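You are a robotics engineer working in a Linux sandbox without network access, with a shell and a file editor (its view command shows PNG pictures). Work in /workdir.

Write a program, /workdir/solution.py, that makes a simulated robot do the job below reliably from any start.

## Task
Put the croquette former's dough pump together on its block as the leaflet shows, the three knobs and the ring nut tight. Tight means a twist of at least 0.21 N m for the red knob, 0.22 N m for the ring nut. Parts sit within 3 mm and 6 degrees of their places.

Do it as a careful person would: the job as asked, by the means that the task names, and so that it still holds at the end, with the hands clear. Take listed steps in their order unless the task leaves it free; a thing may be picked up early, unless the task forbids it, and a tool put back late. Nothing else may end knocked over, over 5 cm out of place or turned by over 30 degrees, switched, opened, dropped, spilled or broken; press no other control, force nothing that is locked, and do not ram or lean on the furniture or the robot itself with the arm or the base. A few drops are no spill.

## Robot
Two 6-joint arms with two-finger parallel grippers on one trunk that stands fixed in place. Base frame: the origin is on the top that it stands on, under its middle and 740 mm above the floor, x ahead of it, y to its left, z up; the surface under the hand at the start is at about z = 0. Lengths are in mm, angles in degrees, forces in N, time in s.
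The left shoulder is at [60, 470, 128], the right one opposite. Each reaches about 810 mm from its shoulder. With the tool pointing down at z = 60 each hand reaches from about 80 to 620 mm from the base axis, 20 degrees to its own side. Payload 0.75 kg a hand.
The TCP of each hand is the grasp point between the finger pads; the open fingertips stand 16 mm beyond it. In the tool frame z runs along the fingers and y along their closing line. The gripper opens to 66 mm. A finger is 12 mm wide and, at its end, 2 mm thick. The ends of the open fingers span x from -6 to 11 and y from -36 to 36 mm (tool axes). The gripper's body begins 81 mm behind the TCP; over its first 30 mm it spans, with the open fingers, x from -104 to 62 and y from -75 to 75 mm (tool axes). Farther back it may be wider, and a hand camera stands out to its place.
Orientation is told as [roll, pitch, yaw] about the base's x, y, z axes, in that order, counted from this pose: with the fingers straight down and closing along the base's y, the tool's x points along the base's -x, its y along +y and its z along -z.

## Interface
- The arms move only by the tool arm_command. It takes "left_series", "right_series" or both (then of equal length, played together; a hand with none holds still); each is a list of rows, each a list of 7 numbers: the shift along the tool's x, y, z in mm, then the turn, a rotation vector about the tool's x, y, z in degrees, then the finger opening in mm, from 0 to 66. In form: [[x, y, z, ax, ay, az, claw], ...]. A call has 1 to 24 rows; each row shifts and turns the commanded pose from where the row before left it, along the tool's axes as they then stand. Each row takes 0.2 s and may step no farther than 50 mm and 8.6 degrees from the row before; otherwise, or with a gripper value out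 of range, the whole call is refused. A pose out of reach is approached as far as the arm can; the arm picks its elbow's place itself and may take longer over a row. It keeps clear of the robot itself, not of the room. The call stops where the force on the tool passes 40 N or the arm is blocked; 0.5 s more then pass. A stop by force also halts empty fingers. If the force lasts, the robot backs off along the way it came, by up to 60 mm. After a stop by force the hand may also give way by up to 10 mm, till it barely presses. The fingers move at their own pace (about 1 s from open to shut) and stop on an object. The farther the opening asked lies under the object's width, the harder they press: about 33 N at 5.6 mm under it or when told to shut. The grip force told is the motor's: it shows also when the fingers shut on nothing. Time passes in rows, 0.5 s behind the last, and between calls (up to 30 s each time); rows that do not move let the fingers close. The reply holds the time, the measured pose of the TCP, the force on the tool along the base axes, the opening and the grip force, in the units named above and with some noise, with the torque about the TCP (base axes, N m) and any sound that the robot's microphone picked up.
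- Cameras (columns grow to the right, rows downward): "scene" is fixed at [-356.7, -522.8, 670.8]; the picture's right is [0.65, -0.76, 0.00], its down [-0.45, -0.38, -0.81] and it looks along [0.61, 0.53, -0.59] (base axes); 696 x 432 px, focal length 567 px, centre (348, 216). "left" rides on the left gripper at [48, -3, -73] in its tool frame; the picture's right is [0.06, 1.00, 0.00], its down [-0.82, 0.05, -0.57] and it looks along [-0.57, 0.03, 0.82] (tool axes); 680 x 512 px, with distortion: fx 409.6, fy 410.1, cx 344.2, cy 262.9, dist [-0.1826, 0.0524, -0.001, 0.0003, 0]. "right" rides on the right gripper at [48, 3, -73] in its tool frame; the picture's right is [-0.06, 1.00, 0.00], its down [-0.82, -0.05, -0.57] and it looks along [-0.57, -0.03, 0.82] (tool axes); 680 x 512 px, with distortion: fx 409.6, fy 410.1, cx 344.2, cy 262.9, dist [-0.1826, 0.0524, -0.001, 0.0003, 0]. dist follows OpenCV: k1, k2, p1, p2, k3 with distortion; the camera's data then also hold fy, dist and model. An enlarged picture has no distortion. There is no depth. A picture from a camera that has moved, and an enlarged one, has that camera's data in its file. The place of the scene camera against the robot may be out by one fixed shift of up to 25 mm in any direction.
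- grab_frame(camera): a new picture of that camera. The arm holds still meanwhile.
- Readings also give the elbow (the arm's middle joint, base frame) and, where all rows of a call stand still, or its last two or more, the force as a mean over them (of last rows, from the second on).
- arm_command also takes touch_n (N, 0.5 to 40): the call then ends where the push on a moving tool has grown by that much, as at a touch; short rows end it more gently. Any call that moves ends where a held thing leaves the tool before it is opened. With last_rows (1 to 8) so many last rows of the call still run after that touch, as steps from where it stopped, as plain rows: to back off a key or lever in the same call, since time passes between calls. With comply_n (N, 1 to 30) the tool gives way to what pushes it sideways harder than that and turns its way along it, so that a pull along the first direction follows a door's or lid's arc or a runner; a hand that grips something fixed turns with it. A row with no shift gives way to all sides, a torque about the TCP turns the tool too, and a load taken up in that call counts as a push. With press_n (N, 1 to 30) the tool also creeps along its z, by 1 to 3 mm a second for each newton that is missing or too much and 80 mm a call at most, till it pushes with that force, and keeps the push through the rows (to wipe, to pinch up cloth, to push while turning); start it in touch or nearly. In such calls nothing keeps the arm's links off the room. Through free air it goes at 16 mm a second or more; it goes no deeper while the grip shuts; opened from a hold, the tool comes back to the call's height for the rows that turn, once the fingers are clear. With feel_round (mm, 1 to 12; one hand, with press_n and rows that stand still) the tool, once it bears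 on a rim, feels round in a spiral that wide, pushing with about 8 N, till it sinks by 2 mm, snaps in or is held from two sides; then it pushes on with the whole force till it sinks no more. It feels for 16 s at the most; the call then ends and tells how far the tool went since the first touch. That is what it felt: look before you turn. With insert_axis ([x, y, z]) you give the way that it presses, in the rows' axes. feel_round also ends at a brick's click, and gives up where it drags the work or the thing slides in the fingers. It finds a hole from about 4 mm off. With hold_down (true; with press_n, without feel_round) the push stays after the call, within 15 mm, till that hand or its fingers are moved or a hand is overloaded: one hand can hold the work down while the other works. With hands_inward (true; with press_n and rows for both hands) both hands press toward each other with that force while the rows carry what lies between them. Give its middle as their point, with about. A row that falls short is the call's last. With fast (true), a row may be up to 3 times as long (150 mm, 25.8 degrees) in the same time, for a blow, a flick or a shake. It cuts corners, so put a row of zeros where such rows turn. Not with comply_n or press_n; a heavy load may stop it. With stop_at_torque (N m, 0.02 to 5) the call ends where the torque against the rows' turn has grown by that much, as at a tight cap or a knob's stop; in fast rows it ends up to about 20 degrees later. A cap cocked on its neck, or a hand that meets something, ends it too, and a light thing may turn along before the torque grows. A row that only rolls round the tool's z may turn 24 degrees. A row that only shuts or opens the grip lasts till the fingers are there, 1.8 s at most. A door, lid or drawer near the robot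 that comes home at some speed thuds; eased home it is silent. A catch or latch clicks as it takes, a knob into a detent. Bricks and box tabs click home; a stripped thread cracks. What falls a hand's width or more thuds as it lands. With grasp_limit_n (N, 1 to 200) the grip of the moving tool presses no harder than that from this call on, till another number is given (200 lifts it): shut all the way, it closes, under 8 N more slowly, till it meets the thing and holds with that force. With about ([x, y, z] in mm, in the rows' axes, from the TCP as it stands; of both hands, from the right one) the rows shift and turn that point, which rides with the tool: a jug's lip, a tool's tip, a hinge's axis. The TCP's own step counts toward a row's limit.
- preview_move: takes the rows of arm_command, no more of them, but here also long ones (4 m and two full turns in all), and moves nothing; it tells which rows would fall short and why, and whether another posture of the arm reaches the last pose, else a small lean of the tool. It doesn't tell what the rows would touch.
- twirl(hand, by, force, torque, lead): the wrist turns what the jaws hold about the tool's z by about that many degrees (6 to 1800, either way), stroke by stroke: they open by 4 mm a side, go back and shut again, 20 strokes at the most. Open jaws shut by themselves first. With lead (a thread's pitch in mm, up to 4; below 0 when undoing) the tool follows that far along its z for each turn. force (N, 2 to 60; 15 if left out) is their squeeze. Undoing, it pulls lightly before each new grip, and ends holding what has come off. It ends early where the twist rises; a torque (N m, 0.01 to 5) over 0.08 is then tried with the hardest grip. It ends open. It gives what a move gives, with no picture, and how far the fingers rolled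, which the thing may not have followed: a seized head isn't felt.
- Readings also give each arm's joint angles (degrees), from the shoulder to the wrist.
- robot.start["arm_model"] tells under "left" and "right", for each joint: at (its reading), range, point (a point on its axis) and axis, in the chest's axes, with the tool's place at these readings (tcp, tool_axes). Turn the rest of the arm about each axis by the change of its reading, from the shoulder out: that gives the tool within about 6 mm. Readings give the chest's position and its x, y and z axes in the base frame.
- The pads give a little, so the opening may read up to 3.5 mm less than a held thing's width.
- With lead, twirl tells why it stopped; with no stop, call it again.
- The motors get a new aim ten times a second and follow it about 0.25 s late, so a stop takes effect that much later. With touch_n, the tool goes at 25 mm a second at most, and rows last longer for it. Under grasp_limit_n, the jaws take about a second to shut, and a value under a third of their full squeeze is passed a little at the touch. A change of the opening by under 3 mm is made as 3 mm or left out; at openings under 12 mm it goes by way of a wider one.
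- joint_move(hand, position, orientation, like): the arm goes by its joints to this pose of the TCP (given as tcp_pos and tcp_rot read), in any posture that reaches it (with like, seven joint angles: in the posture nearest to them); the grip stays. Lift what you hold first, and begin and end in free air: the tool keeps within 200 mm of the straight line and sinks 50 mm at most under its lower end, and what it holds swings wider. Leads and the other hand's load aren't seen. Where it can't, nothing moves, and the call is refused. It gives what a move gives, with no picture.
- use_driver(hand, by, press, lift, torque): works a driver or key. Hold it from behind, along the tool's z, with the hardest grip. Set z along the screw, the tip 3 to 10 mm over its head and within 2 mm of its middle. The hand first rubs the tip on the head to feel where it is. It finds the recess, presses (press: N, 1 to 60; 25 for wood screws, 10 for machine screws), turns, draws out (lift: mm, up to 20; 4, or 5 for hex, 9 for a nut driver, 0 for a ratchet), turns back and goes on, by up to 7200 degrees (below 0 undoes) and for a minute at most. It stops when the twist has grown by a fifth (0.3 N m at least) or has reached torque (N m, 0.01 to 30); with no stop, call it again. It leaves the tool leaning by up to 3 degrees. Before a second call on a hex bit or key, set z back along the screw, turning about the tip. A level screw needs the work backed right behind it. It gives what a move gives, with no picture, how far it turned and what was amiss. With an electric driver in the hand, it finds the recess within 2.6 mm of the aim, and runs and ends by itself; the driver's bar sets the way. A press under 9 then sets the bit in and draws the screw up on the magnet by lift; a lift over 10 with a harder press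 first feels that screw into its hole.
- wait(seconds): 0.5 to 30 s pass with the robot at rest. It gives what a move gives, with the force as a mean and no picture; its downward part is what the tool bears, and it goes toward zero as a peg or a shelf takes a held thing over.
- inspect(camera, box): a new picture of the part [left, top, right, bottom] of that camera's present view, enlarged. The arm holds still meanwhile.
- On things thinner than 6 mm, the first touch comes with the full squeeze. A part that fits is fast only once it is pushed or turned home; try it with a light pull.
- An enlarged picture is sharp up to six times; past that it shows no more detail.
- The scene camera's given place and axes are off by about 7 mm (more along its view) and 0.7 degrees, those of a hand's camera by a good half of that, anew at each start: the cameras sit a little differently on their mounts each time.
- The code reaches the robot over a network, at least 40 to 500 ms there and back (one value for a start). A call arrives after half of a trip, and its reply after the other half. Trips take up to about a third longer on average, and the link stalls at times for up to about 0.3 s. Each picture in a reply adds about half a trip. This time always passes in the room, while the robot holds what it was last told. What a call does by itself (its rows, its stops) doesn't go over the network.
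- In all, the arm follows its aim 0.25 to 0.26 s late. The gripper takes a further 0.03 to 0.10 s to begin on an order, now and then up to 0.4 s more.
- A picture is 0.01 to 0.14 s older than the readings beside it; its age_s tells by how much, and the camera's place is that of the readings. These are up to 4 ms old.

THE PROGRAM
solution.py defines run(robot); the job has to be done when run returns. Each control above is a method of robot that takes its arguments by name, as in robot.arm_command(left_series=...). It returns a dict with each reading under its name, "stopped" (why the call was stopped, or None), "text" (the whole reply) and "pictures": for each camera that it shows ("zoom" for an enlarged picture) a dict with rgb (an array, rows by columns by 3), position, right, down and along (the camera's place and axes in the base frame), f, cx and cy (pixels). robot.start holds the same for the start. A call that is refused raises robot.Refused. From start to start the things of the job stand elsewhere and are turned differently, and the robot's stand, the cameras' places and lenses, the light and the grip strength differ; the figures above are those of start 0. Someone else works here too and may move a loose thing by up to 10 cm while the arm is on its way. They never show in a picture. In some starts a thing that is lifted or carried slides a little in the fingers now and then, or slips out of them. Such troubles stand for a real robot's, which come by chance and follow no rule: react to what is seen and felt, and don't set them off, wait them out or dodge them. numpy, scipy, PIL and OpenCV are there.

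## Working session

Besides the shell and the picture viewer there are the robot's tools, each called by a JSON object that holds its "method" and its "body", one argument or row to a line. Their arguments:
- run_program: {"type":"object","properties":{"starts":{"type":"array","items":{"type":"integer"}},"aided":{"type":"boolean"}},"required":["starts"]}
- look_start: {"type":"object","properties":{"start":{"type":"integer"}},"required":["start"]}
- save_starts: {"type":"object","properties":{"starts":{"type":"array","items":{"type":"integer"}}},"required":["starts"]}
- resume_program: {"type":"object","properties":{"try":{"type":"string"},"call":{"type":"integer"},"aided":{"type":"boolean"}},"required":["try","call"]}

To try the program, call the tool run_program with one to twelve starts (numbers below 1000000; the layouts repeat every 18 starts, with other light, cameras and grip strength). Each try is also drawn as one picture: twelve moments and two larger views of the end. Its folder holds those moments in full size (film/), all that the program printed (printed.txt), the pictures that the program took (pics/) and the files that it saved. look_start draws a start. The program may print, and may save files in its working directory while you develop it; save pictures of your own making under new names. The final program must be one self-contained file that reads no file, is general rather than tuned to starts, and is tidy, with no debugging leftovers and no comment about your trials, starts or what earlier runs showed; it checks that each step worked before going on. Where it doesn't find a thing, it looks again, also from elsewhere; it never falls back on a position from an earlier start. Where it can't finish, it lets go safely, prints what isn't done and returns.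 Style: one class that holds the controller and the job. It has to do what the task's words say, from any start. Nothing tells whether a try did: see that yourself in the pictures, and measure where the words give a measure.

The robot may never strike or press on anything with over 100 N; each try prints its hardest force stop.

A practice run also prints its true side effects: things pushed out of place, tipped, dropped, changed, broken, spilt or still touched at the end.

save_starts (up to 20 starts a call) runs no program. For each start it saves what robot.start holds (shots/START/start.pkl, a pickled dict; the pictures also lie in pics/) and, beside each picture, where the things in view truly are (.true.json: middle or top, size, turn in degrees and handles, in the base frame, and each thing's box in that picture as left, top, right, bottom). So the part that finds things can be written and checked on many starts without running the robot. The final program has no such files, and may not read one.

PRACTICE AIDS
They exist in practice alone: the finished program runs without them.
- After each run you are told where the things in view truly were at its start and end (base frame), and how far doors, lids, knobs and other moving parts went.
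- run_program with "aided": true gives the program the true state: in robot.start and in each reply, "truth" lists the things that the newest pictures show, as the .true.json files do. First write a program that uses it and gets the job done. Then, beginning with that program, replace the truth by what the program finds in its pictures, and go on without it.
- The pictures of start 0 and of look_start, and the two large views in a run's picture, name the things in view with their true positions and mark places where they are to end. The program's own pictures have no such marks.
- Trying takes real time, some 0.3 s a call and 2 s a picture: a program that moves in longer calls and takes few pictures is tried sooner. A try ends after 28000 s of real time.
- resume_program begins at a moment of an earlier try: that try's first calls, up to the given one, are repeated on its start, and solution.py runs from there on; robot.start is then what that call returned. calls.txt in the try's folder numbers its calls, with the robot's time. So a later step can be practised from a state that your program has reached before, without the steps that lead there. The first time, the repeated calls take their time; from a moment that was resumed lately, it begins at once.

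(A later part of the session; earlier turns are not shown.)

```bash
cd /workdir && cat src/40_vision.py src/45_find.py src/50_kin.py src/55_misc.py
```

```text
# ---------------------------------------------------------------- pictures

def project(view, points):
    """Pixels of points in the frame that view.camera is given in; far off if out of sight."""
    local = (points - view.camera[:3, 3]) @ view.camera[:3, :3]
    depth = np.maximum(local[..., 2], 1e-3)
    x, y = local[..., 0] / depth, local[..., 1] / depth
    r2 = np.minimum(x * x + y * y, 2.5)
    k1, k2, p1, p2, k3 = view.distortion
    gain = 1 + r2 * (k1 + r2 * (k2 + r2 * k3))
    bent = np.stack([x * gain + 2 * p1 * x * y + p2 * (r2 + 2 * x * x),
                     y * gain + 2 * p2 * x * y + p1 * (r2 + 2 * y * y)], -1)
    return np.clip(bent * view.focal + view.centre, -3000, 3000)


def on_level(view, pixels, z):
    """Where the sight lines through pixels meet the level at height z."""
    flat = (np.asarray(pixels, float).reshape(-1, 1, 2) - view.centre) / view.focal
    flat = cv2.undistortPoints(flat, np.eye(3), view.distortion)[:, 0]
    ray = np.c_[flat, np.ones(len(flat))] @ view.camera[:3, :3].T
    eye = view.camera[:3, 3]
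    return eye + ray * ((z - eye[2]) / np.minimum(ray[:, 2:], -1e-3))


def sample(image, pixels):
    """Image values at a two-dimensional array of pixels; zero outside the picture."""
    pixels = pixels.astype(np.float32)
    return cv2.remap(image, pixels[..., 0], pixels[..., 1], cv2.INTER_LINEAR)


def edge_pixels(view, shape, frame, free):
    """The shape's edges that show in the free part of the picture, with pixels and normals."""
    edges = edges_seen(shape, apply(inv(frame), view.camera[:3, 3]))
    pixels = project(view, apply(frame, edges[:, :3]))
    run = project(view, apply(frame, edges[:, :3] + edges[:, 3:])) - pixels
    length = norm(run, axis=1)
    keep = (sample(free, pixels[None])[0] > 0.99) & (length > 0.3 * np.median(length))
    normals = np.c_[-run[keep, 1], run[keep, 0]] / length[keep, None]
    return edges[keep, :3], pixels[keep], normals


def nearest_edges(view, pixels, normals, reach):
    """How far along each normal a clear edge lies, and its contrast."""
    offsets = np.arange(-reach - 1, reach + 1.01, 0.5)
    line = pixels[:, None] + offsets[:, None] * normals[:, None]
    beside = normals[:, None, ::-1] * (1.5, -1.5)
    profile = sum(sample(view.image, line + side * beside) for side in (-1, 0, 1)) / 3
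    slope = norm(profile[:, 2:] - profile[:, :-2], axis=2)
    before, middle, after = slope[:, :-2], slope[:, 1:-1], slope[:, 2:]
    offsets = offsets[2:-2]
    peaks = middle * (middle > before) * (middle >= after)
    best = (np.sqrt(peaks) * np.exp(-(offsets / reach) ** 2)).argmax(1)
    at = np.arange(len(pixels)), best
    bend = np.minimum(before[at] - 2 * middle[at] + after[at], -1e-6)
    return offsets[best] + np.clip(0.25 * (before[at] - after[at]) / bend, -0.5, 0.5), peaks[at]


def fit_shape(view, shape, start, doubt, reaches=(8, 5, 3, 2, 2), free=None, expected=None):
    """Moves a shape from the pose start till its edges lie on the picture's.

    doubt holds how far the pose may be from expected: along and about the outer axes.
    """
    free = view.free if free is None else free
    expected = start if expected is None else expected
    prior = np.diag(1 / np.asarray(doubt, float) ** 2)
    fit = SimpleNamespace(frame=start, support=0.0, count=0, information=prior)
    for reach in reaches:
        points, pixels, normals = edge_pixels(view, shape, fit.frame, free)
        if len(points) < 12:
            return SimpleNamespace(frame=start, support=0.0, count=0, information=prior)
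        offsets, contrast = nearest_edges(view, pixels, normals, reach)
        found = pixels + normals * offsets[:, None]
        trust = np.clip(contrast / view.grain - 1, 0, 3) / 3

        def misfit(frame):
            return np.einsum('ij,ij->i', project(view, apply(frame, points)) - found, normals)

        for _ in range(3):
            error = misfit(fit.frame)
            slopes = np.stack([misfit(nudged(fit.frame, step)) - error for step in 0.01 * np.eye(6)], 1) / 0.01
            weight = trust / (1 + (error / (0.3 * reach)) ** 2) / max(1.0, 0.5 * reach) ** 2
            fit.information = slopes.T @ (slopes * weight[:, None])
            pull = slopes.T @ (weight * error) + prior @ step_between(expected, fit.frame)
            fit.frame = nudged(fit.frame, -np.linalg.solve(fit.information + prior, pull))
        agree = (np.abs(misfit(fit.frame)) < 1.0) & (trust > 0.3)
        fit.support, fit.count = agree.mean(), int(agree.sum())
    return fit


def edge_field(image, grain, blur):
    """Edge directions as doubled angles, so that light and dark sides count alike."""
    gx, gy = (cv2.Sobel(image, -1, *order, scale=1 / 8) for order in ((1, 0), (0, 1)))
    field = np.dstack([(gx * gx - gy * gy).sum(2), 2 * (gx * gy).sum(2)])
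    field /= norm(field, axis=2, keepdims=True) + (2 * grain) ** 2
    return cv2.GaussianBlur(field, (0, 0), blur)


def doubled(normals):
    return np.c_[normals[:, 0] ** 2 - normals[:, 1] ** 2, 2 * normals[:, 0] * normals[:, 1]]


def edge_pattern(pixels, normals, size):
    pattern = np.zeros((*size, 2), np.float32)
    np.add.at(pattern, tuple(np.round(pixels[:, ::-1]).astype(int).T), doubled(normals))
    return pattern


def search_level(view, shape, z, area, yaws, cell=2.0):
    """Likely poses of a shape whose rims at height z lie somewhere in an area of the table."""
    rims = shape.rims[np.abs(shape.rims[:, 2] - z) < 0.1]
    half = int(norm(rims[:, :2], axis=1).max() / cell) + 2
    xs, ys = (np.arange(low - half * cell, high + half * cell, cell) for low, high in area)
    grid = np.dstack([*np.meshgrid(xs, ys), np.full((len(ys), len(xs)), z)])
    pixels = project(view, grid)
    top = sample(cv2.GaussianBlur(view.image, (0, 0), 0.8), pixels)
    usable = cv2.erode(sample(view.free, pixels), np.ones((5, 5), np.uint8))
    field = edge_field(top, view.grain, 1.2) * usable[..., None]
    found = []
    for yaw in yaws:
        spin = turn((0, 0, yaw))[:2, :2]
        pattern = edge_pattern(rims[:, :2] @ spin.T / cell + half, (rims[:, 4:2:-1] * (1, -1)) @ spin.T,
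                               (2 * half + 1,) * 2)
        _, score, _, (column, row) = cv2.minMaxLoc(cv2.matchTemplate(field, pattern, cv2.TM_CCORR))
        found.append((score, upright((xs[column + half], ys[row + half], 0), yaw)))
    return [frame for _, frame in sorted(found, key=lambda entry: -entry[0])]


def seen_from(view, frame):
    """The same view with its camera given in another frame."""
    return SimpleNamespace(**{**vars(view), 'camera': inv(frame) @ view.camera})


def without(free, outlines, margin):
    """The free part of a picture less these outlines and a margin round them."""
    hidden = np.zeros(free.shape, np.uint8)
    for outline in outlines:
        corners = [np.round(outline).astype(np.int32)]
        cv2.polylines(cv2.fillPoly(hidden, corners, 1), corners, True, 1, 2 * margin + 1)
    return free * (1 - hidden)


def outlines_of(view, shape, frame):
    """Outlines in the picture that together cover a shape."""
    return [hull(project(view, apply(frame, np.vstack(wall)))) for wall in shape.walls]

# ---------------------------------------------------------------- finding things

WORK_AREA = np.array([(-70.0, 680.0), (-560.0, 560.0)])
ON_LEVEL = (6, 6, 0.7, 0.2, 0.2, 10)


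def area_mask(view, area):
    """The pixels that look at an area of the table."""
    rows, columns = view.free.shape
    spots = on_level(view, np.mgrid[2:columns:4, 2:rows:4].T.reshape(-1, 2), 10.0)[:, :2]
    inside = ((spots > area[:, 0]) & (spots < area[:, 1])).all(1).reshape(rows // 4, -1)
    return cv2.resize(inside.astype(np.float32), (columns, rows), interpolation=cv2.INTER_NEAREST)


def colour_masks(view, table):
    """Which pixels are red, blue, warm or white, judged against the table's own colour."""
    logs = 2 * np.log(view.image + 0.5)
    tones = np.dstack([logs[..., 0] - logs[..., 1], logs[..., 2] - logs[..., 1], logs.max(2)])
    known = tones[table > 0] if table.any() else tones.reshape(-1, 3)
    dull = known[known[:, 2] <= np.percentile(known[:, 2], 70)]
    red, blue, light = np.moveaxis(tones - np.median(dull, axis=0), 2, 0)
    masks = {'red': (red > 0.3) & (blue > -0.4 * red), 'blue': (blue > 0.3) & (red < -0.05),
             'warm': (blue < -0.27) & (blue < -0.8 * red) & (red > -0.1),
             'white': (light > 0.48) & (np.abs(blue) < 0.3) & (np.abs(red) < 0.25)}
    return {name: np.uint8(mask & (table > 0)) for name, mask in masks.items()}


def colour_share(view, kind, frame):
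    """How much of a part's outline at this pose is filled with its colour."""
    outline = 1 - without(np.ones_like(view.free), outlines_of(view, kind.shape, frame), 0)
    share = (colour_masks(view, view.free)[kind.colour] * outline).sum() / (outline.sum() + 1)
    LOG('colour share', kind.name, share)  # dev
    return share


def overlap(first, second):
    """The share that two convex outlines have in common."""
    first, second = np.float32(first), np.float32(second)
    common = cv2.intersectConvexConvex(first, second)[0]
    return common / (cv2.contourArea(first) + cv2.contourArea(second) - common + 1e-6)


def patches_of(colours, name):
    """Outlines of the patches of a colour, also along with what glare or shade has given another."""
    for mask, gap in ((colours[name], 3), (colours[name] | colours['white'] | colours['warm'], 5)):
        mask = cv2.morphologyEx(mask, cv2.MORPH_CLOSE, np.ones((gap, gap), np.uint8))
        for contour in cv2.findContours(mask, cv2.RETR_EXTERNAL, cv2.CHAIN_APPROX_SIMPLE)[0]:
            area, (left, top, width, height) = cv2.contourArea(contour), cv2.boundingRect(contour)
            if area > 25 and colours[name][top:top + height, left:left + width].sum() > 0.08 * area:
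                yield hull(contour[:, 0])


def silhouette(view, shape, frame):
    return hull(project(view, apply(frame, shape.corners)))


def slid(view, frame, height, start, end):
    """The frame, moved along the table as its point at that height goes from one pixel to another."""
    return nudged(frame, np.r_[np.subtract(*on_level(view, [end, start], height)), 0, 0, 0])


def snap_to_edges(view, field, shape, frame, reach):
    """Slides a shape by up to reach pixels to where it meets most edges; gives how well, and the pose."""
    _, pixels, normals = edge_pixels(view, shape, frame, view.free)
    if len(pixels) < 12:
        return 0.0, frame
    shifts = np.mgrid[-reach:reach + 1:1.5, -reach:reach + 1:1.5].reshape(2, -1).T
    match = (sample(field, pixels + shifts[:, None]) * doubled(normals)).sum(2).mean(1)
    return match.max(), slid(view, frame, shape.height / 2, pixels.mean(0), pixels.mean(0) + shifts[match.argmax()])


def spot_by_colour(view, kind, field, colours):
    """Fits of a kind of part to the patches of its colour; each has a score up to 1."""
    shape = kind.shape
    for patch in patches_of(colours, kind.colour):
        middle, guesses = middle_of(patch), []
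        for yaw in np.arange(0, kind.period or 1, 280 / kind.radius):
            frame = upright((*on_level(view, middle, shape.height / 2)[0, :2], 0), yaw)
            frame = slid(view, frame, shape.height / 2, middle_of(silhouette(view, shape, frame)), middle)
            guesses.append((overlap(patch, silhouette(view, shape, frame)), frame))
        best = max(share for share, _ in guesses)
        starts = [snap_to_edges(view, field, shape, frame, 9) for share, frame in guesses
                  if share > max(0.4, best - 0.15)]
        if starts:
            fit = fit_shape(view, shape, max(starts, key=lambda start: start[0])[1], ON_LEVEL, (4, 3, 2, 2))
            fit.score = fit.support * overlap(patch, silhouette(view, shape, fit.frame))
            yield fit


def middle_of(outline):
    moments = cv2.moments(np.float32(outline))
    return np.array([moments['m10'], moments['m01']]) / (moments['m00'] + 1e-9)


def spot_cover(view):
    """The clear cover has no colour of its own, so it is found by its outline."""
    for start in search_level(view, COVER.shape, 8.0, WORK_AREA, range(-180, 180, 6), 3.0)[:2]:
        fit = fit_shape(view, COVER.shape, start, ON_LEVEL, (10, 7, 5, 3, 2))
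        fit.score = fit.support * min(1.0, fit.count / 200)
        yield fit


def find_leaflet(views):
    """The frame at the middle of the leaflet's foot: where paper borders on table in the views."""
    across, heights = np.linspace(-200, 200, 17), np.arange(10, 70, 10)[:, None]
    paper = np.r_[leaflet_face(across, 7), leaflet_face([-202, 202], heights)]
    beside = np.r_[leaflet_face(across, 0) - (8, 0, 0), leaflet_face([-218, 218], heights)]
    spots = np.mgrid[440:660:5, -260:300:8, 0:1].reshape(3, -1).T[:, None]
    masks = [cv2.blur(colour_masks(view, area_mask(view, WORK_AREA) * view.free)['white'] * view.free, (5, 5))
             for view in views]
    found = []
    for yaw in np.arange(-18, 19, 2.5):
        spin, score = turn((0, 0, yaw)), 0
        for view, mask in zip(views, masks):
            inner, outer = (project(view, spots + points @ spin.T) for points in (paper, beside))
            score = score + ((sample(mask, inner) - sample(mask, outer)) * sample(view.free, outer)).sum(1)
        found.append((score.max(), upright(spots[score.argmax(), 0], yaw)))
    score, frame = max(found, key=lambda entry: entry[0])
    LOG('leaflet', score, frame[:2, 3], yaw_of(frame))  # dev
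    return frame if score > 8 else None

# ---------------------------------------------------------------- arms

JOINTS = [0, 1, 3, 4, 5, 6]
WAIST_LIMIT = 75.0
FINGERTIPS = 16.0


def read_pose(reply, hand):
    angles = Rotation.from_euler('xyz', reply[f'{hand}_tcp_rot'], degrees=True)
    return pose(reply[f'{hand}_tcp_pos'], angles.as_matrix() @ FINGERS_DOWN)


def picture_pose(picture):
    axes = np.c_[picture['right'], picture['down'], picture['along']]
    return pose(picture['position'], Rotation.from_matrix(axes).as_matrix())


def arm_chain(start, hand):
    """The joint axes and the tool of an arm at its first readings, in the base frame."""
    model = start['arm_model'][hand]
    chest = np.round(start['chest position'])
    points, axes = np.array(model['point'])[JOINTS] + chest, np.array(model['axis'])[JOINTS]
    tool = pose(model['tcp'] + chest, Rotation.from_matrix(np.transpose(model['tool_axes'])).as_matrix())
    return SimpleNamespace(at=np.array(model['at'])[JOINTS], limits=np.array(model['range'])[JOINTS],
                           points=points, axes=axes / norm(axes, axis=1)[:, None], tool=tool,
                           shoulder=points[1], wrist=apply(inv(tool), points[4]),
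                           clockwise=np.sign(axes[5] @ tool[:3, 2]),
                           span=norm(points[2] - points[1]) + norm(points[4] - points[2]))


def forward(chain, angles):
    """The tool's pose at these joint angles, and the joints' points and axes."""
    frame, points, axes = np.eye(4), [], []
    for point, axis, angle in zip(chain.points, chain.axes, angles - chain.at):
        points.append(apply(frame, point))
        axes.append(frame[:3, :3] @ axis)
        spin = turn(axis * angle)
        frame = frame @ pose(point - spin @ point, spin)
    return frame @ chain.tool, np.array(points), np.array(axes)


def sag_and_play(chain, angles):
    """How far the joints' aims lie off their readings under the arm's weight, and by friction."""
    _, (_, shoulder, elbow, _, wrist, _), _ = forward(chain, angles)
    lever = (elbow - shoulder)[:2] @ (wrist - shoulder)[:2] / norm((wrist - shoulder)[:2]) / 300
    return (np.array([0, -0.55 - 0.9 * lever, -0.5, 0, 0, 0]),
            np.array([0.26, 0.4 + 0.46 * lever, 0.37, 0.08, 0.05, 0.22]))


def solve_angles(chain, goal, angles):
    """The joint angles near these that put the tool at the goal, or None."""
    angles = np.array(angles, float)
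    for _ in range(40):
        tool, points, axes = forward(chain, angles)
        slopes = np.r_[np.radians(np.cross(axes, tool[:3, 3] - points).T), axes.T]
        step = np.linalg.lstsq(slopes, step_between(tool, goal), rcond=None)[0]
        angles += step * min(1.0, 12 / (np.abs(step).max() + 1e-9))
        if np.abs(step).max() < 0.01:
            return angles
    return None


def bearing_of(chain, point):
    return np.degrees(np.arctan2(point[1] - chain.shoulder[1], point[0] - chain.shoulder[0]))


def spare_reach(chain, tool):
    """How much farther the wrist could go: away from the shoulder, and round toward the trunk."""
    wrist = apply(tool, chain.wrist)
    swing = np.radians(WAIST_LIMIT - abs(bearing_of(chain, wrist)))
    return np.array([chain.span - norm(wrist - chain.shoulder), swing * norm((wrist - chain.shoulder)[:2])])


def within_reach(chain, tool, spare=6.0):
    """The pose, leant as far as it takes to bring the wrist into its range."""
    bearing = bearing_of(chain, tool[:3, 3])
    for _ in range(90):
        outward, sideways = spare_reach(chain, tool) < spare
        if not outward and not sideways:
            break
        lean = turn((0, 0, bearing)) @ (0.5 * sideways * np.sign(bearing), -0.5 * outward, 0)
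        tool = nudged(tool, np.r_[0, 0, 0, lean])
    return tool


def to_polar(chain, tool):
    """The wrist's bearing and distance from the arm's base, then the tool's height, yaw and lean."""
    wrist = apply(tool, chain.wrist)
    bearing = bearing_of(chain, wrist)
    rotation = turn((0, 0, -bearing)) @ tool[:3, :3] @ FINGERS_DOWN
    axis = np.array([-rotation[1, 2], rotation[0, 2], 0])
    lean = axis / (norm(axis) + 1e-12) * np.degrees(np.arctan2(norm(axis), rotation[2, 2]))
    return np.r_[bearing, norm((wrist - chain.shoulder)[:2]), tool[2, 3],
                 yaw_of(turn(-lean) @ rotation), lean[:2]]


def from_polar(chain, polar):
    bearing, distance, height, yaw, *lean = polar
    rotation = turn((*lean, 0)) @ turn((0, 0, yaw)) @ FINGERS_DOWN
    hand = pose((*((distance, 0) - (rotation @ chain.wrist)[:2]), height), rotation)
    return upright((*chain.shoulder[:2], 0), bearing) @ hand


def sweep(chain, start, goal, stride):
    """Poses on the way round the arm's base from start to goal, slowing toward the end."""
    first, last = to_polar(chain, start), to_polar(chain, goal)
    change = last - first
    length = max(norm([np.radians(change[0]) * max(first[1], last[1]), *change[1:3]]),
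                 6 * norm([change[0] + change[3], *change[4:]]))
    count = int(length / stride) + 1
    weights = np.r_[0.6, np.ones(count - 1), 0.5, 0.2] if length > 4 else np.ones(count)
    parts = np.cumsum(weights) / weights.sum()
    return [within_reach(chain, from_polar(chain, first + change * part), (2, -6)) for part in parts]


def grasp_pose(kind, frame, yaw, pitch):
    """The tool pose that has a standing part between the pads."""
    pad = np.array([kind.off_centre + 2 * abs(np.sin(np.radians(pitch))), 0, FINGERTIPS - kind.contact / 2])
    tool = hand_pose((0, 0, 0), yaw, pitch)
    lowest = apply(tool, [(-1, 0, FINGERTIPS - 1), (8.6, 0, FINGERTIPS)])[:, 2].min()
    tool[:3, 3] = *(frame[:2, 3] - apply(tool, pad)[:2]), frame[2, 3] + kind.tips - lowest
    return tool


def hand_clearance(tool, opening, points):
    """The least distance of the fingers, camera and gripper body from these points and the table."""
    def box(*gaps):
        return (norm(np.maximum(gaps, 0), axis=0) + np.minimum(np.max(gaps, axis=0), 0)).min()

    x, y, z = apply(inv(tool), points).T
    beside, back = np.abs(y) - opening / 2, np.clip(FINGERTIPS - z, 0, 70)
    thickness = np.where(back < 40, 2 + 0.45 * back, 42)
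    low_corners = [(x_end, y_end, z_end) for x_end, z_end, half in ((-104, -81, 75), (75, -55, 25))
                   for y_end in (-half, half)]
    return min(box(np.abs(x - 3) - 7 - 0.2 * back, np.maximum(-beside, beside - thickness), z - FINGERTIPS),
               box(np.abs(x - 50) - 25, np.abs(y) - 25, z + 55),
               box(np.abs(x + 21) - 83, np.abs(y) - 75, z + 81),
               apply(tool, low_corners)[:, 2].min() - 8)


def load_clearance(shape, frame, points):
    """The least distance of a carried part from these points."""
    local, sides = apply(inv(frame), points), circle(1.0, corners=16).T
    outside = (local[:, :2] @ sides - (shape.corners[:, :2] @ sides).max(0)).max(1)
    return np.maximum(outside, np.abs(local[:, 2] - shape.height / 2) - shape.height / 2).min()


def finger_shadow(opening, side):
    """The outline of a finger and its carriage as the hand camera sees it, in the tool's frame."""
    corners = np.array([(8.6, 0, 15.5), (8.6, 2, 15.5), (18.5, 20, -30), (18.5, 110, -30), (-30, 110, -51),
                        (-30, 0, -51), (-13.5, 0, -51), (-0.8, 0, 14.5)])
    corners = (corners + (0, opening / 2, 0)) * (1, side, 1)
    return along_lines(corners, np.roll(corners, -1, 0), 2.0)[:, :3]


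# ---------------------------------------------------------------- the robot at work

WIDEST = 66.0
STILL = np.zeros(6)
PITCHES = (0, -7, 7, -14, 14, -21, 21, -28, 28, -35, 35, -42, 42, -49, 49, 56)
PRESS = 3.0             # how far the command goes past a seat, so that the soft arm bears on it
STROKE = (-163, 145)    # the wrist's roll between which a screwing stroke runs
DETOUR = 4.5            # how much awkwardness a stop on the table has to save
PATIENCE = 6            # setbacks that one step may have

# Where the left hand looks from (position, yaw, pitch); the right one mirrors it.
SURVEY = (((190, 210, 340), 50, 30), ((410, 280, 340), -30, 0), ((270, 400, 340), -120, 30),
          ((330, 130, 340), -175, 30))
SECOND_SURVEY = (((200, 220, 320), -178, 15), ((440, 220, 320), -178, 30), ((160, 270, 320), 20, 30),
                 ((480, 270, 320), 120, 30))


class Setback(Exception):
    """A step did not work; it may be tried again."""


def new_part(kind, frame, hole=None):
    """A part in the room: hole is its place in the shaft block, home its place in the pump."""
    return SimpleNamespace(kind=kind, frame=frame, hole=hole, grip=None, origin=None, home=None,
                           tried=[], turned=0.0, done=False)


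def new_place(frame, rise, keyed=False, step=None, index=None, hole=None):
    """Where a part is let go, coming down from rise above; keyed if its turn matters there."""
    return SimpleNamespace(frame=frame, rise=rise, keyed=keyed, step=step, index=index, hole=hole, arm=None)
```

```bash
cd /workdir && cat src/60_arm.py src/62_where.py
```

```text
class PumpJob:
    """The controller of both arms and the job that they do."""

    def __init__(self, robot):
        self.robot = robot
        self.arms = [self.new_arm(name, side) for name, side in (('left', 1), ('right', -1))]
        self.take_readings(robot.start)
        for arm in self.arms:
            arm.command = self.resting_command(arm, arm.angles)
        self.block, self.leaflet = None, None
        self.sightings, self.parts, self.missed = [], [], []

    # ------------------------------------------------------------ readings and moves

    def new_arm(self, name, side):
        start = self.robot.start
        picture = start['pictures'][name]
        mount = inv(read_pose(start, name)) @ picture_pose(picture)
        return SimpleNamespace(name=name, side=side, chain=arm_chain(start, name), given_mount=mount,
                               mount=mount, distortion=np.array(picture['dist'], float), offsets=np.zeros(6),
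                               friction=np.ones(6), opening=WIDEST, held=None, parked=False)

    @staticmethod
    def set_angles(arm, reading, rough):
        """The joints' readings are coarse, so they are refined by the pose read for the tool."""
        fine = solve_angles(arm.chain, reading, rough)
        arm.angles = rough if fine is None or np.abs(fine - rough).max() > 2 else fine
        arm.tool = forward(arm.chain, arm.angles + arm.offsets)[0]
        arm.roll = arm.chain.clockwise * arm.angles[5]

    def take_readings(self, reply):
        for arm in self.arms:
            self.set_angles(arm, read_pose(reply, arm.name), np.array(reply[f'{arm.name}_joint angles'])[JOINTS])
            arm.width = reply[f'{arm.name}_gripper_width']
            arm.force = np.array(reply[f'{arm.name}_force'])
            arm.twist = reply[f'{arm.name}_wrist_torque'][2]

    @staticmethod
    def resting_command(arm, angles):
        """The command that holds the arm at these angles without leaning on its joints' friction."""
        return angles + sag_and_play(arm.chain, angles)[0]

    @staticmethod
    def rows_to(arm, aim):
        """The rows that take the arm's command on to these joint angles."""
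        whole = inv(forward(arm.chain, arm.command)[0]) @ forward(arm.chain, aim)[0]
        count = int(max(norm(whole[:3, 3]) / 47, norm(turn_of(whole)) / 8.1)) + 1
        aims = [forward(arm.chain, between)[0] for between in np.linspace(arm.command, aim, count + 1)]
        arm.command = aim
        return [step_between(np.eye(4), inv(a) @ b) for a, b in zip(aims, aims[1:])]

    def play(self, arm, rows, **options):
        """Plays rows on one arm and tells whether they ran to their end; a seventh number is the opening."""
        series = [[*map(float, row), float(arm.opening)][:7] for row in rows]
        arm.opening, arm.parked = series[-1][6], False
        for first in range(0, len(series), 24):
            reply = self.robot.arm_command(**{f'{arm.name}_series': series[first:first + 24]}, **options)
            self.take_readings(reply)
            cut_short = bool(reply['stopped']) or 'out of reach' in reply['text']
            if cut_short:
                LOG('CUT', ' | '.join(l for l in reply['text'].split('\n') if not any(w in l for w in ('joint', 'elbow', 'chest', '_tcp_', 'torque:', '_force:'))))  # dev
                arm.command = self.resting_command(arm, arm.angles)
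                break
        if arm.held and arm.width < arm.held.kind.width - 7:
            part, arm.held = arm.held, None
            part.frame = arm.tool @ part.grip
            self.forget(part, 'slipped out of the fingers')
        return not cut_short

    @staticmethod
    def poses_through(arm, goals, stride):
        return [tool for leg in zip((arm.tool, *goals), goals) for tool in sweep(arm.chain, *leg, stride)]

    @staticmethod
    def joint_path(arm, poses):
        """The joint readings at which the tool passes these poses, or None if it can't."""
        path, angles = [], arm.angles + arm.offsets
        low, high = arm.chain.limits.T + arm.offsets + [[2], [-2]]
        for tool in poses:
            angles = solve_angles(arm.chain, tool, angles)
            if angles is None or (angles < low).any() or (angles > high).any():
                return None
            path.append(angles - arm.offsets)
        return path

    def can_reach(self, arm, tool):
        return self.joint_path(arm, self.poses_through(arm, [tool], 60)) is not None

    def rows_along(self, arm, path):
        """Rows that lead the joints along a path against their sag and friction, and each joint's last way."""
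        rows, passed, way = [], arm.angles, np.zeros(6)
        for angles in path:
            moving = np.abs(angles - passed) > 0.04
            way = np.where(moving, np.sign(angles - passed), way)
            passed = np.where(moving, angles, passed)
            sag, play = sag_and_play(arm.chain, passed)
            rows += self.rows_to(arm, passed + sag + way * play * arm.friction)
        return rows, way

    def move(self, arm, *goals, stride=40.0, free=True, **options):
        """Moves the tool through the goals; free means that it is to touch nothing."""
        path = self.joint_path(arm, self.poses_through(arm, goals, stride))
        if path is None:
            raise Setback(f'the {arm.name} arm cannot get there')
        before = arm.angles  # dev
        rows, way = self.rows_along(arm, path)
        ending = [STILL, *self.rows_to(arm, self.resting_command(arm, path[-1]))] if free else [STILL]
        arrived = self.play(arm, rows + ending, **options)
        LOG('move' if free else 'push', arm.name, arm.tool[:3, 3], 'err', step_between(goals[-1], arm.tool), 'F', arm.force, 'w', arm.width)  # dev
        MOVED(arm, before, path, way, free, len(rows))  # dev
        if free:
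            off = norm(arm.tool[:3, 3] - goals[-1][:3, 3])
            if not arrived or (off > 6 and norm(arm.force) > 8):
                raise Setback(f'the {arm.name} arm was held up on its way')
            self.learn(arm, arm.angles - path[-1], way, off > 6)

    @staticmethod
    def learn(arm, miss, way, far_off):
        """Puts what the joints missed their goal by down to their sag and, if it is little, their friction."""
        if far_off:
            arm.command = arm.command + 0.85 * miss
        else:
            arm.command = arm.command + 0.3 * miss * np.abs(way)
            play = np.maximum(sag_and_play(arm.chain, arm.angles)[1], 0.4)
            arm.friction = np.clip(arm.friction - 0.08 * miss * way / play, 0.6, 1.4)

    def settle(self, arm, goal, point=(0, 0, FINGERTIPS), within=0.8):
        """Trims the pose till a point of the tool is close to where the goal has it."""
        for slack in within + 0.15 * np.arange(7):
            miss = norm((apply(goal, point) - apply(arm.tool, point)) * (1, 1, 0.4))
            if miss < slack and norm(step_between(goal, arm.tool)[3:]) < slack:
                return
            self.move(arm, goal, stride=10)

    def ease(self, arm):
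        """The rows that take the push off whatever the hand bears on."""
        return self.rows_to(arm, self.resting_command(arm, arm.angles))

    def set_fingers(self, arm, opening, **options):
        self.play(arm, [*self.ease(arm), (*STILL, min(WIDEST, opening))], **options)
        LOG('fingers', opening, arm.width)  # dev

    def roll(self, arm, angle, pause=0, **options):
        """Rolls the hand clockwise, seen from above; tells whether it got all the way."""
        count = int(abs(angle) / 23.9) + 1
        arm.command = arm.command + (0, 0, 0, 0, 0, arm.chain.clockwise * angle)
        T0, q0 = arm.tool, arm.roll  # dev
        arrived = self.play(arm, [(0, 0, 0, 0, 0, angle / count)] * count + [STILL] * pause, **options)
        LOG('roll %.0f did %.1f q6 %.0f' % (angle, arm.roll - q0, arm.roll), 'shift', arm.tool[:3, 3] - T0[:3, 3], 'M', arm.twist, 'F', arm.force, 'w', arm.width)  # dev
        return arrived

    # ------------------------------------------------------------ looking

    def look(self, arm):
        """A fresh picture from a hand, with what is needed to measure in it."""
        picture = self.robot.grab_frame(camera=arm.name)['pictures'][arm.name]
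        self.set_angles(arm, picture_pose(picture) @ inv(arm.given_mount), arm.angles)
        image = cv2.GaussianBlur(np.sqrt(picture['rgb'].astype(np.float32)), (0, 0), 0.7)
        grain = max(0.03, 0.7 * np.median(norm(image[:170, 2:] - image[:170, :-2], axis=2)))
        view = SimpleNamespace(arm=arm, angles=arm.angles, image=image, grain=grain, camera=arm.mount,
                               focal=np.array([picture['f'], picture['fy']]), distortion=arm.distortion,
                               centre=np.array([picture['cx'], picture['cy']]) - 0.5)
        fingers = [project(view, finger_shadow(arm.width, side)) for side in (-1, 1)]
        view.free = without(np.pad(np.ones(np.array(image.shape[:2]) - 8, np.float32), 4), fingers, 7)
        view.camera = arm.tool @ arm.mount
        view.rgb = picture['rgb']  # dev
        SAVE(self, view)  # dev
        return view

    @staticmethod
    def aimed_at(arm, point, distance, yaw, pitch=0.0, slant=20.0):
        """A tool pose whose camera has the point in sight, that many degrees off the fingers' direction."""
        tool = hand_pose((0, 0, 0), yaw, pitch)
        sight = turn((0, -slant, 0)) @ (0, 0, distance)
        return within_reach(arm.chain, pose(point - apply(tool, arm.mount[:3, 3] + sight), tool[:3, :3]))

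    def sight_block(self, view):
        """Looks for the bare block in a view and, if it shows, calibrates with it."""
        if self.block is None:
            area, yaws = ((150, 450), (-200, 200)), range(-180, 180, 5)
        else:
            area = self.block[:2, 3:] + (-50, 50)
            yaws = yaw_of(self.block) + np.array([-8, -4, 0, 4, 8])
        starts = search_level(view, BLOCK, BLOCK_Z, area, yaws)[:2]
        fits = [fit_shape(view, BLOCK, start, (30, 30, 30, 6, 6, 6), (14, 10, 7, 5, 3, 2, 2))
                for start in starts]
        fit = max(fits, key=lambda fit: fit.count)
        LOG('block', view.arm.name, round(fit.support, 2), fit.count, step_between(np.eye(4), fit.frame))  # dev
        if fit.support < 0.6 or fit.count < 150:
            return False
        spread = 4 * inv(fit.information + 1e-6 * np.eye(6)) + np.diag([0.4] * 3 + [0.08] * 3) ** 2
        self.sightings.append(SimpleNamespace(arm=view.arm, angles=view.angles, block=inv(view.camera) @ fit.frame,
                                              weight=inv(np.linalg.cholesky(spread))))
        self.calibrate(fit.frame if self.block is None else self.block)
        return True

    def calibrate(self, block):
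        """Finds the joint offsets, camera mounts and block pose that explain all sightings best."""
        doubt = np.tile([2.0] * 6 + [4.0] * 3 + [0.4] * 3, 2)

        def misfit(values):
            self.block = upright((*values[:2], 0), values[2])
            for arm, own in zip(self.arms, values[3:].reshape(2, 12)):
                arm.offsets, arm.mount = own[:6], nudged(arm.given_mount, own[6:])
            return np.r_[values[3:] / doubt, *(
                seen.weight @ step_between(self.block, self.camera_at(seen.arm, seen.angles) @ seen.block)
                for seen in self.sightings)]

        known = [np.r_[arm.offsets, step_between(arm.given_mount, arm.mount)] for arm in self.arms]
        best = least_squares(misfit, np.r_[block[:2, 3], yaw_of(block), *known], x_scale='jac', ftol=1e-3)
        misfit(best.x)
        LOG('calib', best.x, 'rms', np.sqrt(np.mean(best.fun[24:] ** 2)).round(2))  # dev
        for arm in self.arms:
            arm.tool = forward(arm.chain, arm.angles + arm.offsets)[0]

    @staticmethod
    def camera_at(arm, angles):
        return forward(arm.chain, angles + arm.offsets)[0] @ arm.mount

    @staticmethod
    def lookouts(arm, table):
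        return [within_reach(arm.chain, hand_pose((x, y * arm.side, z), yaw * arm.side, pitch))
                for (x, y, z), yaw, pitch in table]

    def look_from(self, arm, tool):
        self.make_room(arm)
        arm.opening = WIDEST
        self.travel(arm, tool)
        return self.look(arm)

    def find_block(self):
        """Looks over the middle of the table, where both hands reach, till the block shows."""
        for arm, (x, y) in product(self.arms[::-1], ((280, 20), (280, -110), (280, 150), (390, 20), (190, 20))):
            point = np.array([x, -y * arm.side, 30.0])
            tool = self.aimed_at(arm, point, 340, bearing_of(arm.chain, point), -20, 22)
            if self.can_reach(arm, tool) and self.sight_block(self.look_from(arm, tool)):
                return
        raise Setback('the pump block was not found')

    def gauge_arm(self, arm):
        """Looks at the block from several sides."""
        for turned, pitch, distance in ((-70, 0, 230), (-35, -35, 290), (0, 0, 170), (25, -15, 240), (65, 0, 220)):
            centre = apply(self.block, (0, 20 * arm.side, 30))
            yaw = bearing_of(arm.chain, centre) + turned * arm.side
            self.sight_block(self.look_from(arm, self.aimed_at(arm, centre, distance, yaw, pitch)))

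    # ------------------------------------------------------------ what stands where

    def survey(self):
        """Calibrates both arms and finds the block, the leaflet and the parts."""
        self.find_block()
        views = []
        for arm in self.arms[::-1]:
            self.gauge_arm(arm)
            views += [self.look_from(arm, tool) for tool in self.lookouts(arm, SURVEY)]
        for view in views:
            view.camera = self.camera_at(view.arm, view.angles)
            self.sight_block(view)
        for view in views:
            view.camera = self.camera_at(view.arm, view.angles)
        self.leaflet = find_leaflet(views)
        self.note_parts(views)
        for arm, tool in ((arm, tool) for arm in self.arms for tool in self.lookouts(arm, SECOND_SURVEY)):
            if any(map(self.lacking, ON_TABLE)):
                self.note_parts([self.look_from(arm, tool)])
        GAUGE(self)  # dev
        LOG([(p.kind.name, *p.frame[:2, 3].round().tolist()) for p in self.parts])  # dev

    def table_part(self, view):
        """The part of a view that shows the table, without the leaflet and the pump."""
        hidden = outlines_of(view, BLOCK, self.block)
        hidden += [outline for part in self.parts if part.home
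                   for outline in outlines_of(view, part.kind.shape, part.frame)]
        if self.leaflet is not None:
            paper = leaflet_face(np.linspace(-215, 215, 12), [[0], [130], [270]])
            hidden.append(hull(project(view, apply(self.leaflet, np.r_[paper, [(195, -215, 0), (195, 215, 0)]]))))
        return without(view.free * area_mask(view, WORK_AREA), hidden, 3)

    def spot(self, views, kinds):
        """The parts of these kinds that the views show on the table, the surest first."""
        fits = []
        for view in views:
            view = SimpleNamespace(**{**vars(view), 'free': self.table_part(view)})
            colours, field = colour_masks(view, view.free), edge_field(view.image, 2 * view.grain, 0.8)
            for kind in kinds:
                found = spot_cover(view) if kind is COVER else spot_by_colour(view, kind, field, colours)
                fits += [(fit.score / kind.sure, kind, fit.frame) for fit in found if fit.score > kind.sure]
        return [new_part(kind, upright((*frame[:2, 3], 0), yaw_of(frame)))
                for _, kind, frame in sorted(fits, key=lambda entry: -entry[0])]

    def note_parts(self, views):
        """Adds what the views show of the parts whose whereabouts are not known."""
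        def same_spot(part, other):
            reach = max(22, 0.8 * part.kind.radius * (other.kind is part.kind))
            return norm(part.frame[:2, 3] - other.frame[:2, 3]) < reach

        seen = list(self.parts)
        for part in self.spot(views, [kind for kind in ON_TABLE if kind is not COVER or self.lacking(kind)]):
            in_vain = sum(same_spot(part, other) for other in self.missed if other.kind is part.kind)
            if in_vain > 1 or any(same_spot(part, other) for other in seen):
                continue
            seen.append(part)
            LOG('spotted', part.kind.name, part.frame[:2, 3], self.lacking(part.kind))  # dev
            if self.lacking(part.kind):
                self.parts.append(part)
                if part.kind is HOLDER:
                    self.parts += [new_part(SHAFT, part.frame @ pose(hole), hole) for hole in HOLDER_HOLES]

    def lacking(self, kind):
        return sum(part.kind is kind for part in self.parts) < kind.count

    def loose(self, kind):
        return [part for part in self.parts if part.kind is kind and part.home is None]

    def forget(self, part, reason):
        """Strikes a part off that is not where it should be, along with what stands in it."""
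        self.parts = [other for other in self.parts
                      if other is not part and (part.kind is not HOLDER or other.hole is None)]
        self.missed.append(part)
        raise Setback(f'the {part.kind.name} {reason}')

    def search(self, kind):
        """Looks for a part: round where it was last known, then all over the table."""
        points, close = self.obstacles(), []
        for part in [part for part in self.missed if part.kind is kind][-1:]:
            point = part.frame[:3, 3] * (1, 1, 0)
            arm = self.arms[int(point[1] < self.block[1, 3])]
            close = [(arm, self.aimed_at(arm, point, 300, bearing_of(arm.chain, point) + turned, slant=28))
                     for turned in (0, -90, 90)]
        far = [(arm, tool) for table in (SURVEY, SECOND_SURVEY) for arm in self.arms
               for tool in self.lookouts(arm, table)]
        for arm, tool in close + far:
            if self.lacking(kind) and self.strain(arm, tool, WIDEST, points) < np.inf and self.can_reach(arm, tool):
                self.note_parts([self.look_from(arm, tool)])

    def obstacles(self, but=None):
        """Points on everything that a hand has to keep clear of."""
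        points = [apply(self.block, BLOCK.rims[::3, :3])]
        points += lathe((48, 20), (48, 45), *((25, z) for z in range(60, 400, 30)))
        for arm in self.arms:
            points += lathe((100, 15), (80, 50), (80, 90), (60, 130), centre=arm.chain.shoulder[:2])
        if self.leaflet is not None:
            points.append(apply(self.leaflet, leaflet_face(np.linspace(-214, 214, 30), np.c_[0:271:15])))
            points.append(apply(self.leaflet, [(x, y, 0) for x in range(0, 200, 15) for y in (-214, 214)]))
        points += [apply(part.frame, part.kind.shape.rims[::4, :3]) for part in self.parts if part is not but]
        return np.vstack(points)
```

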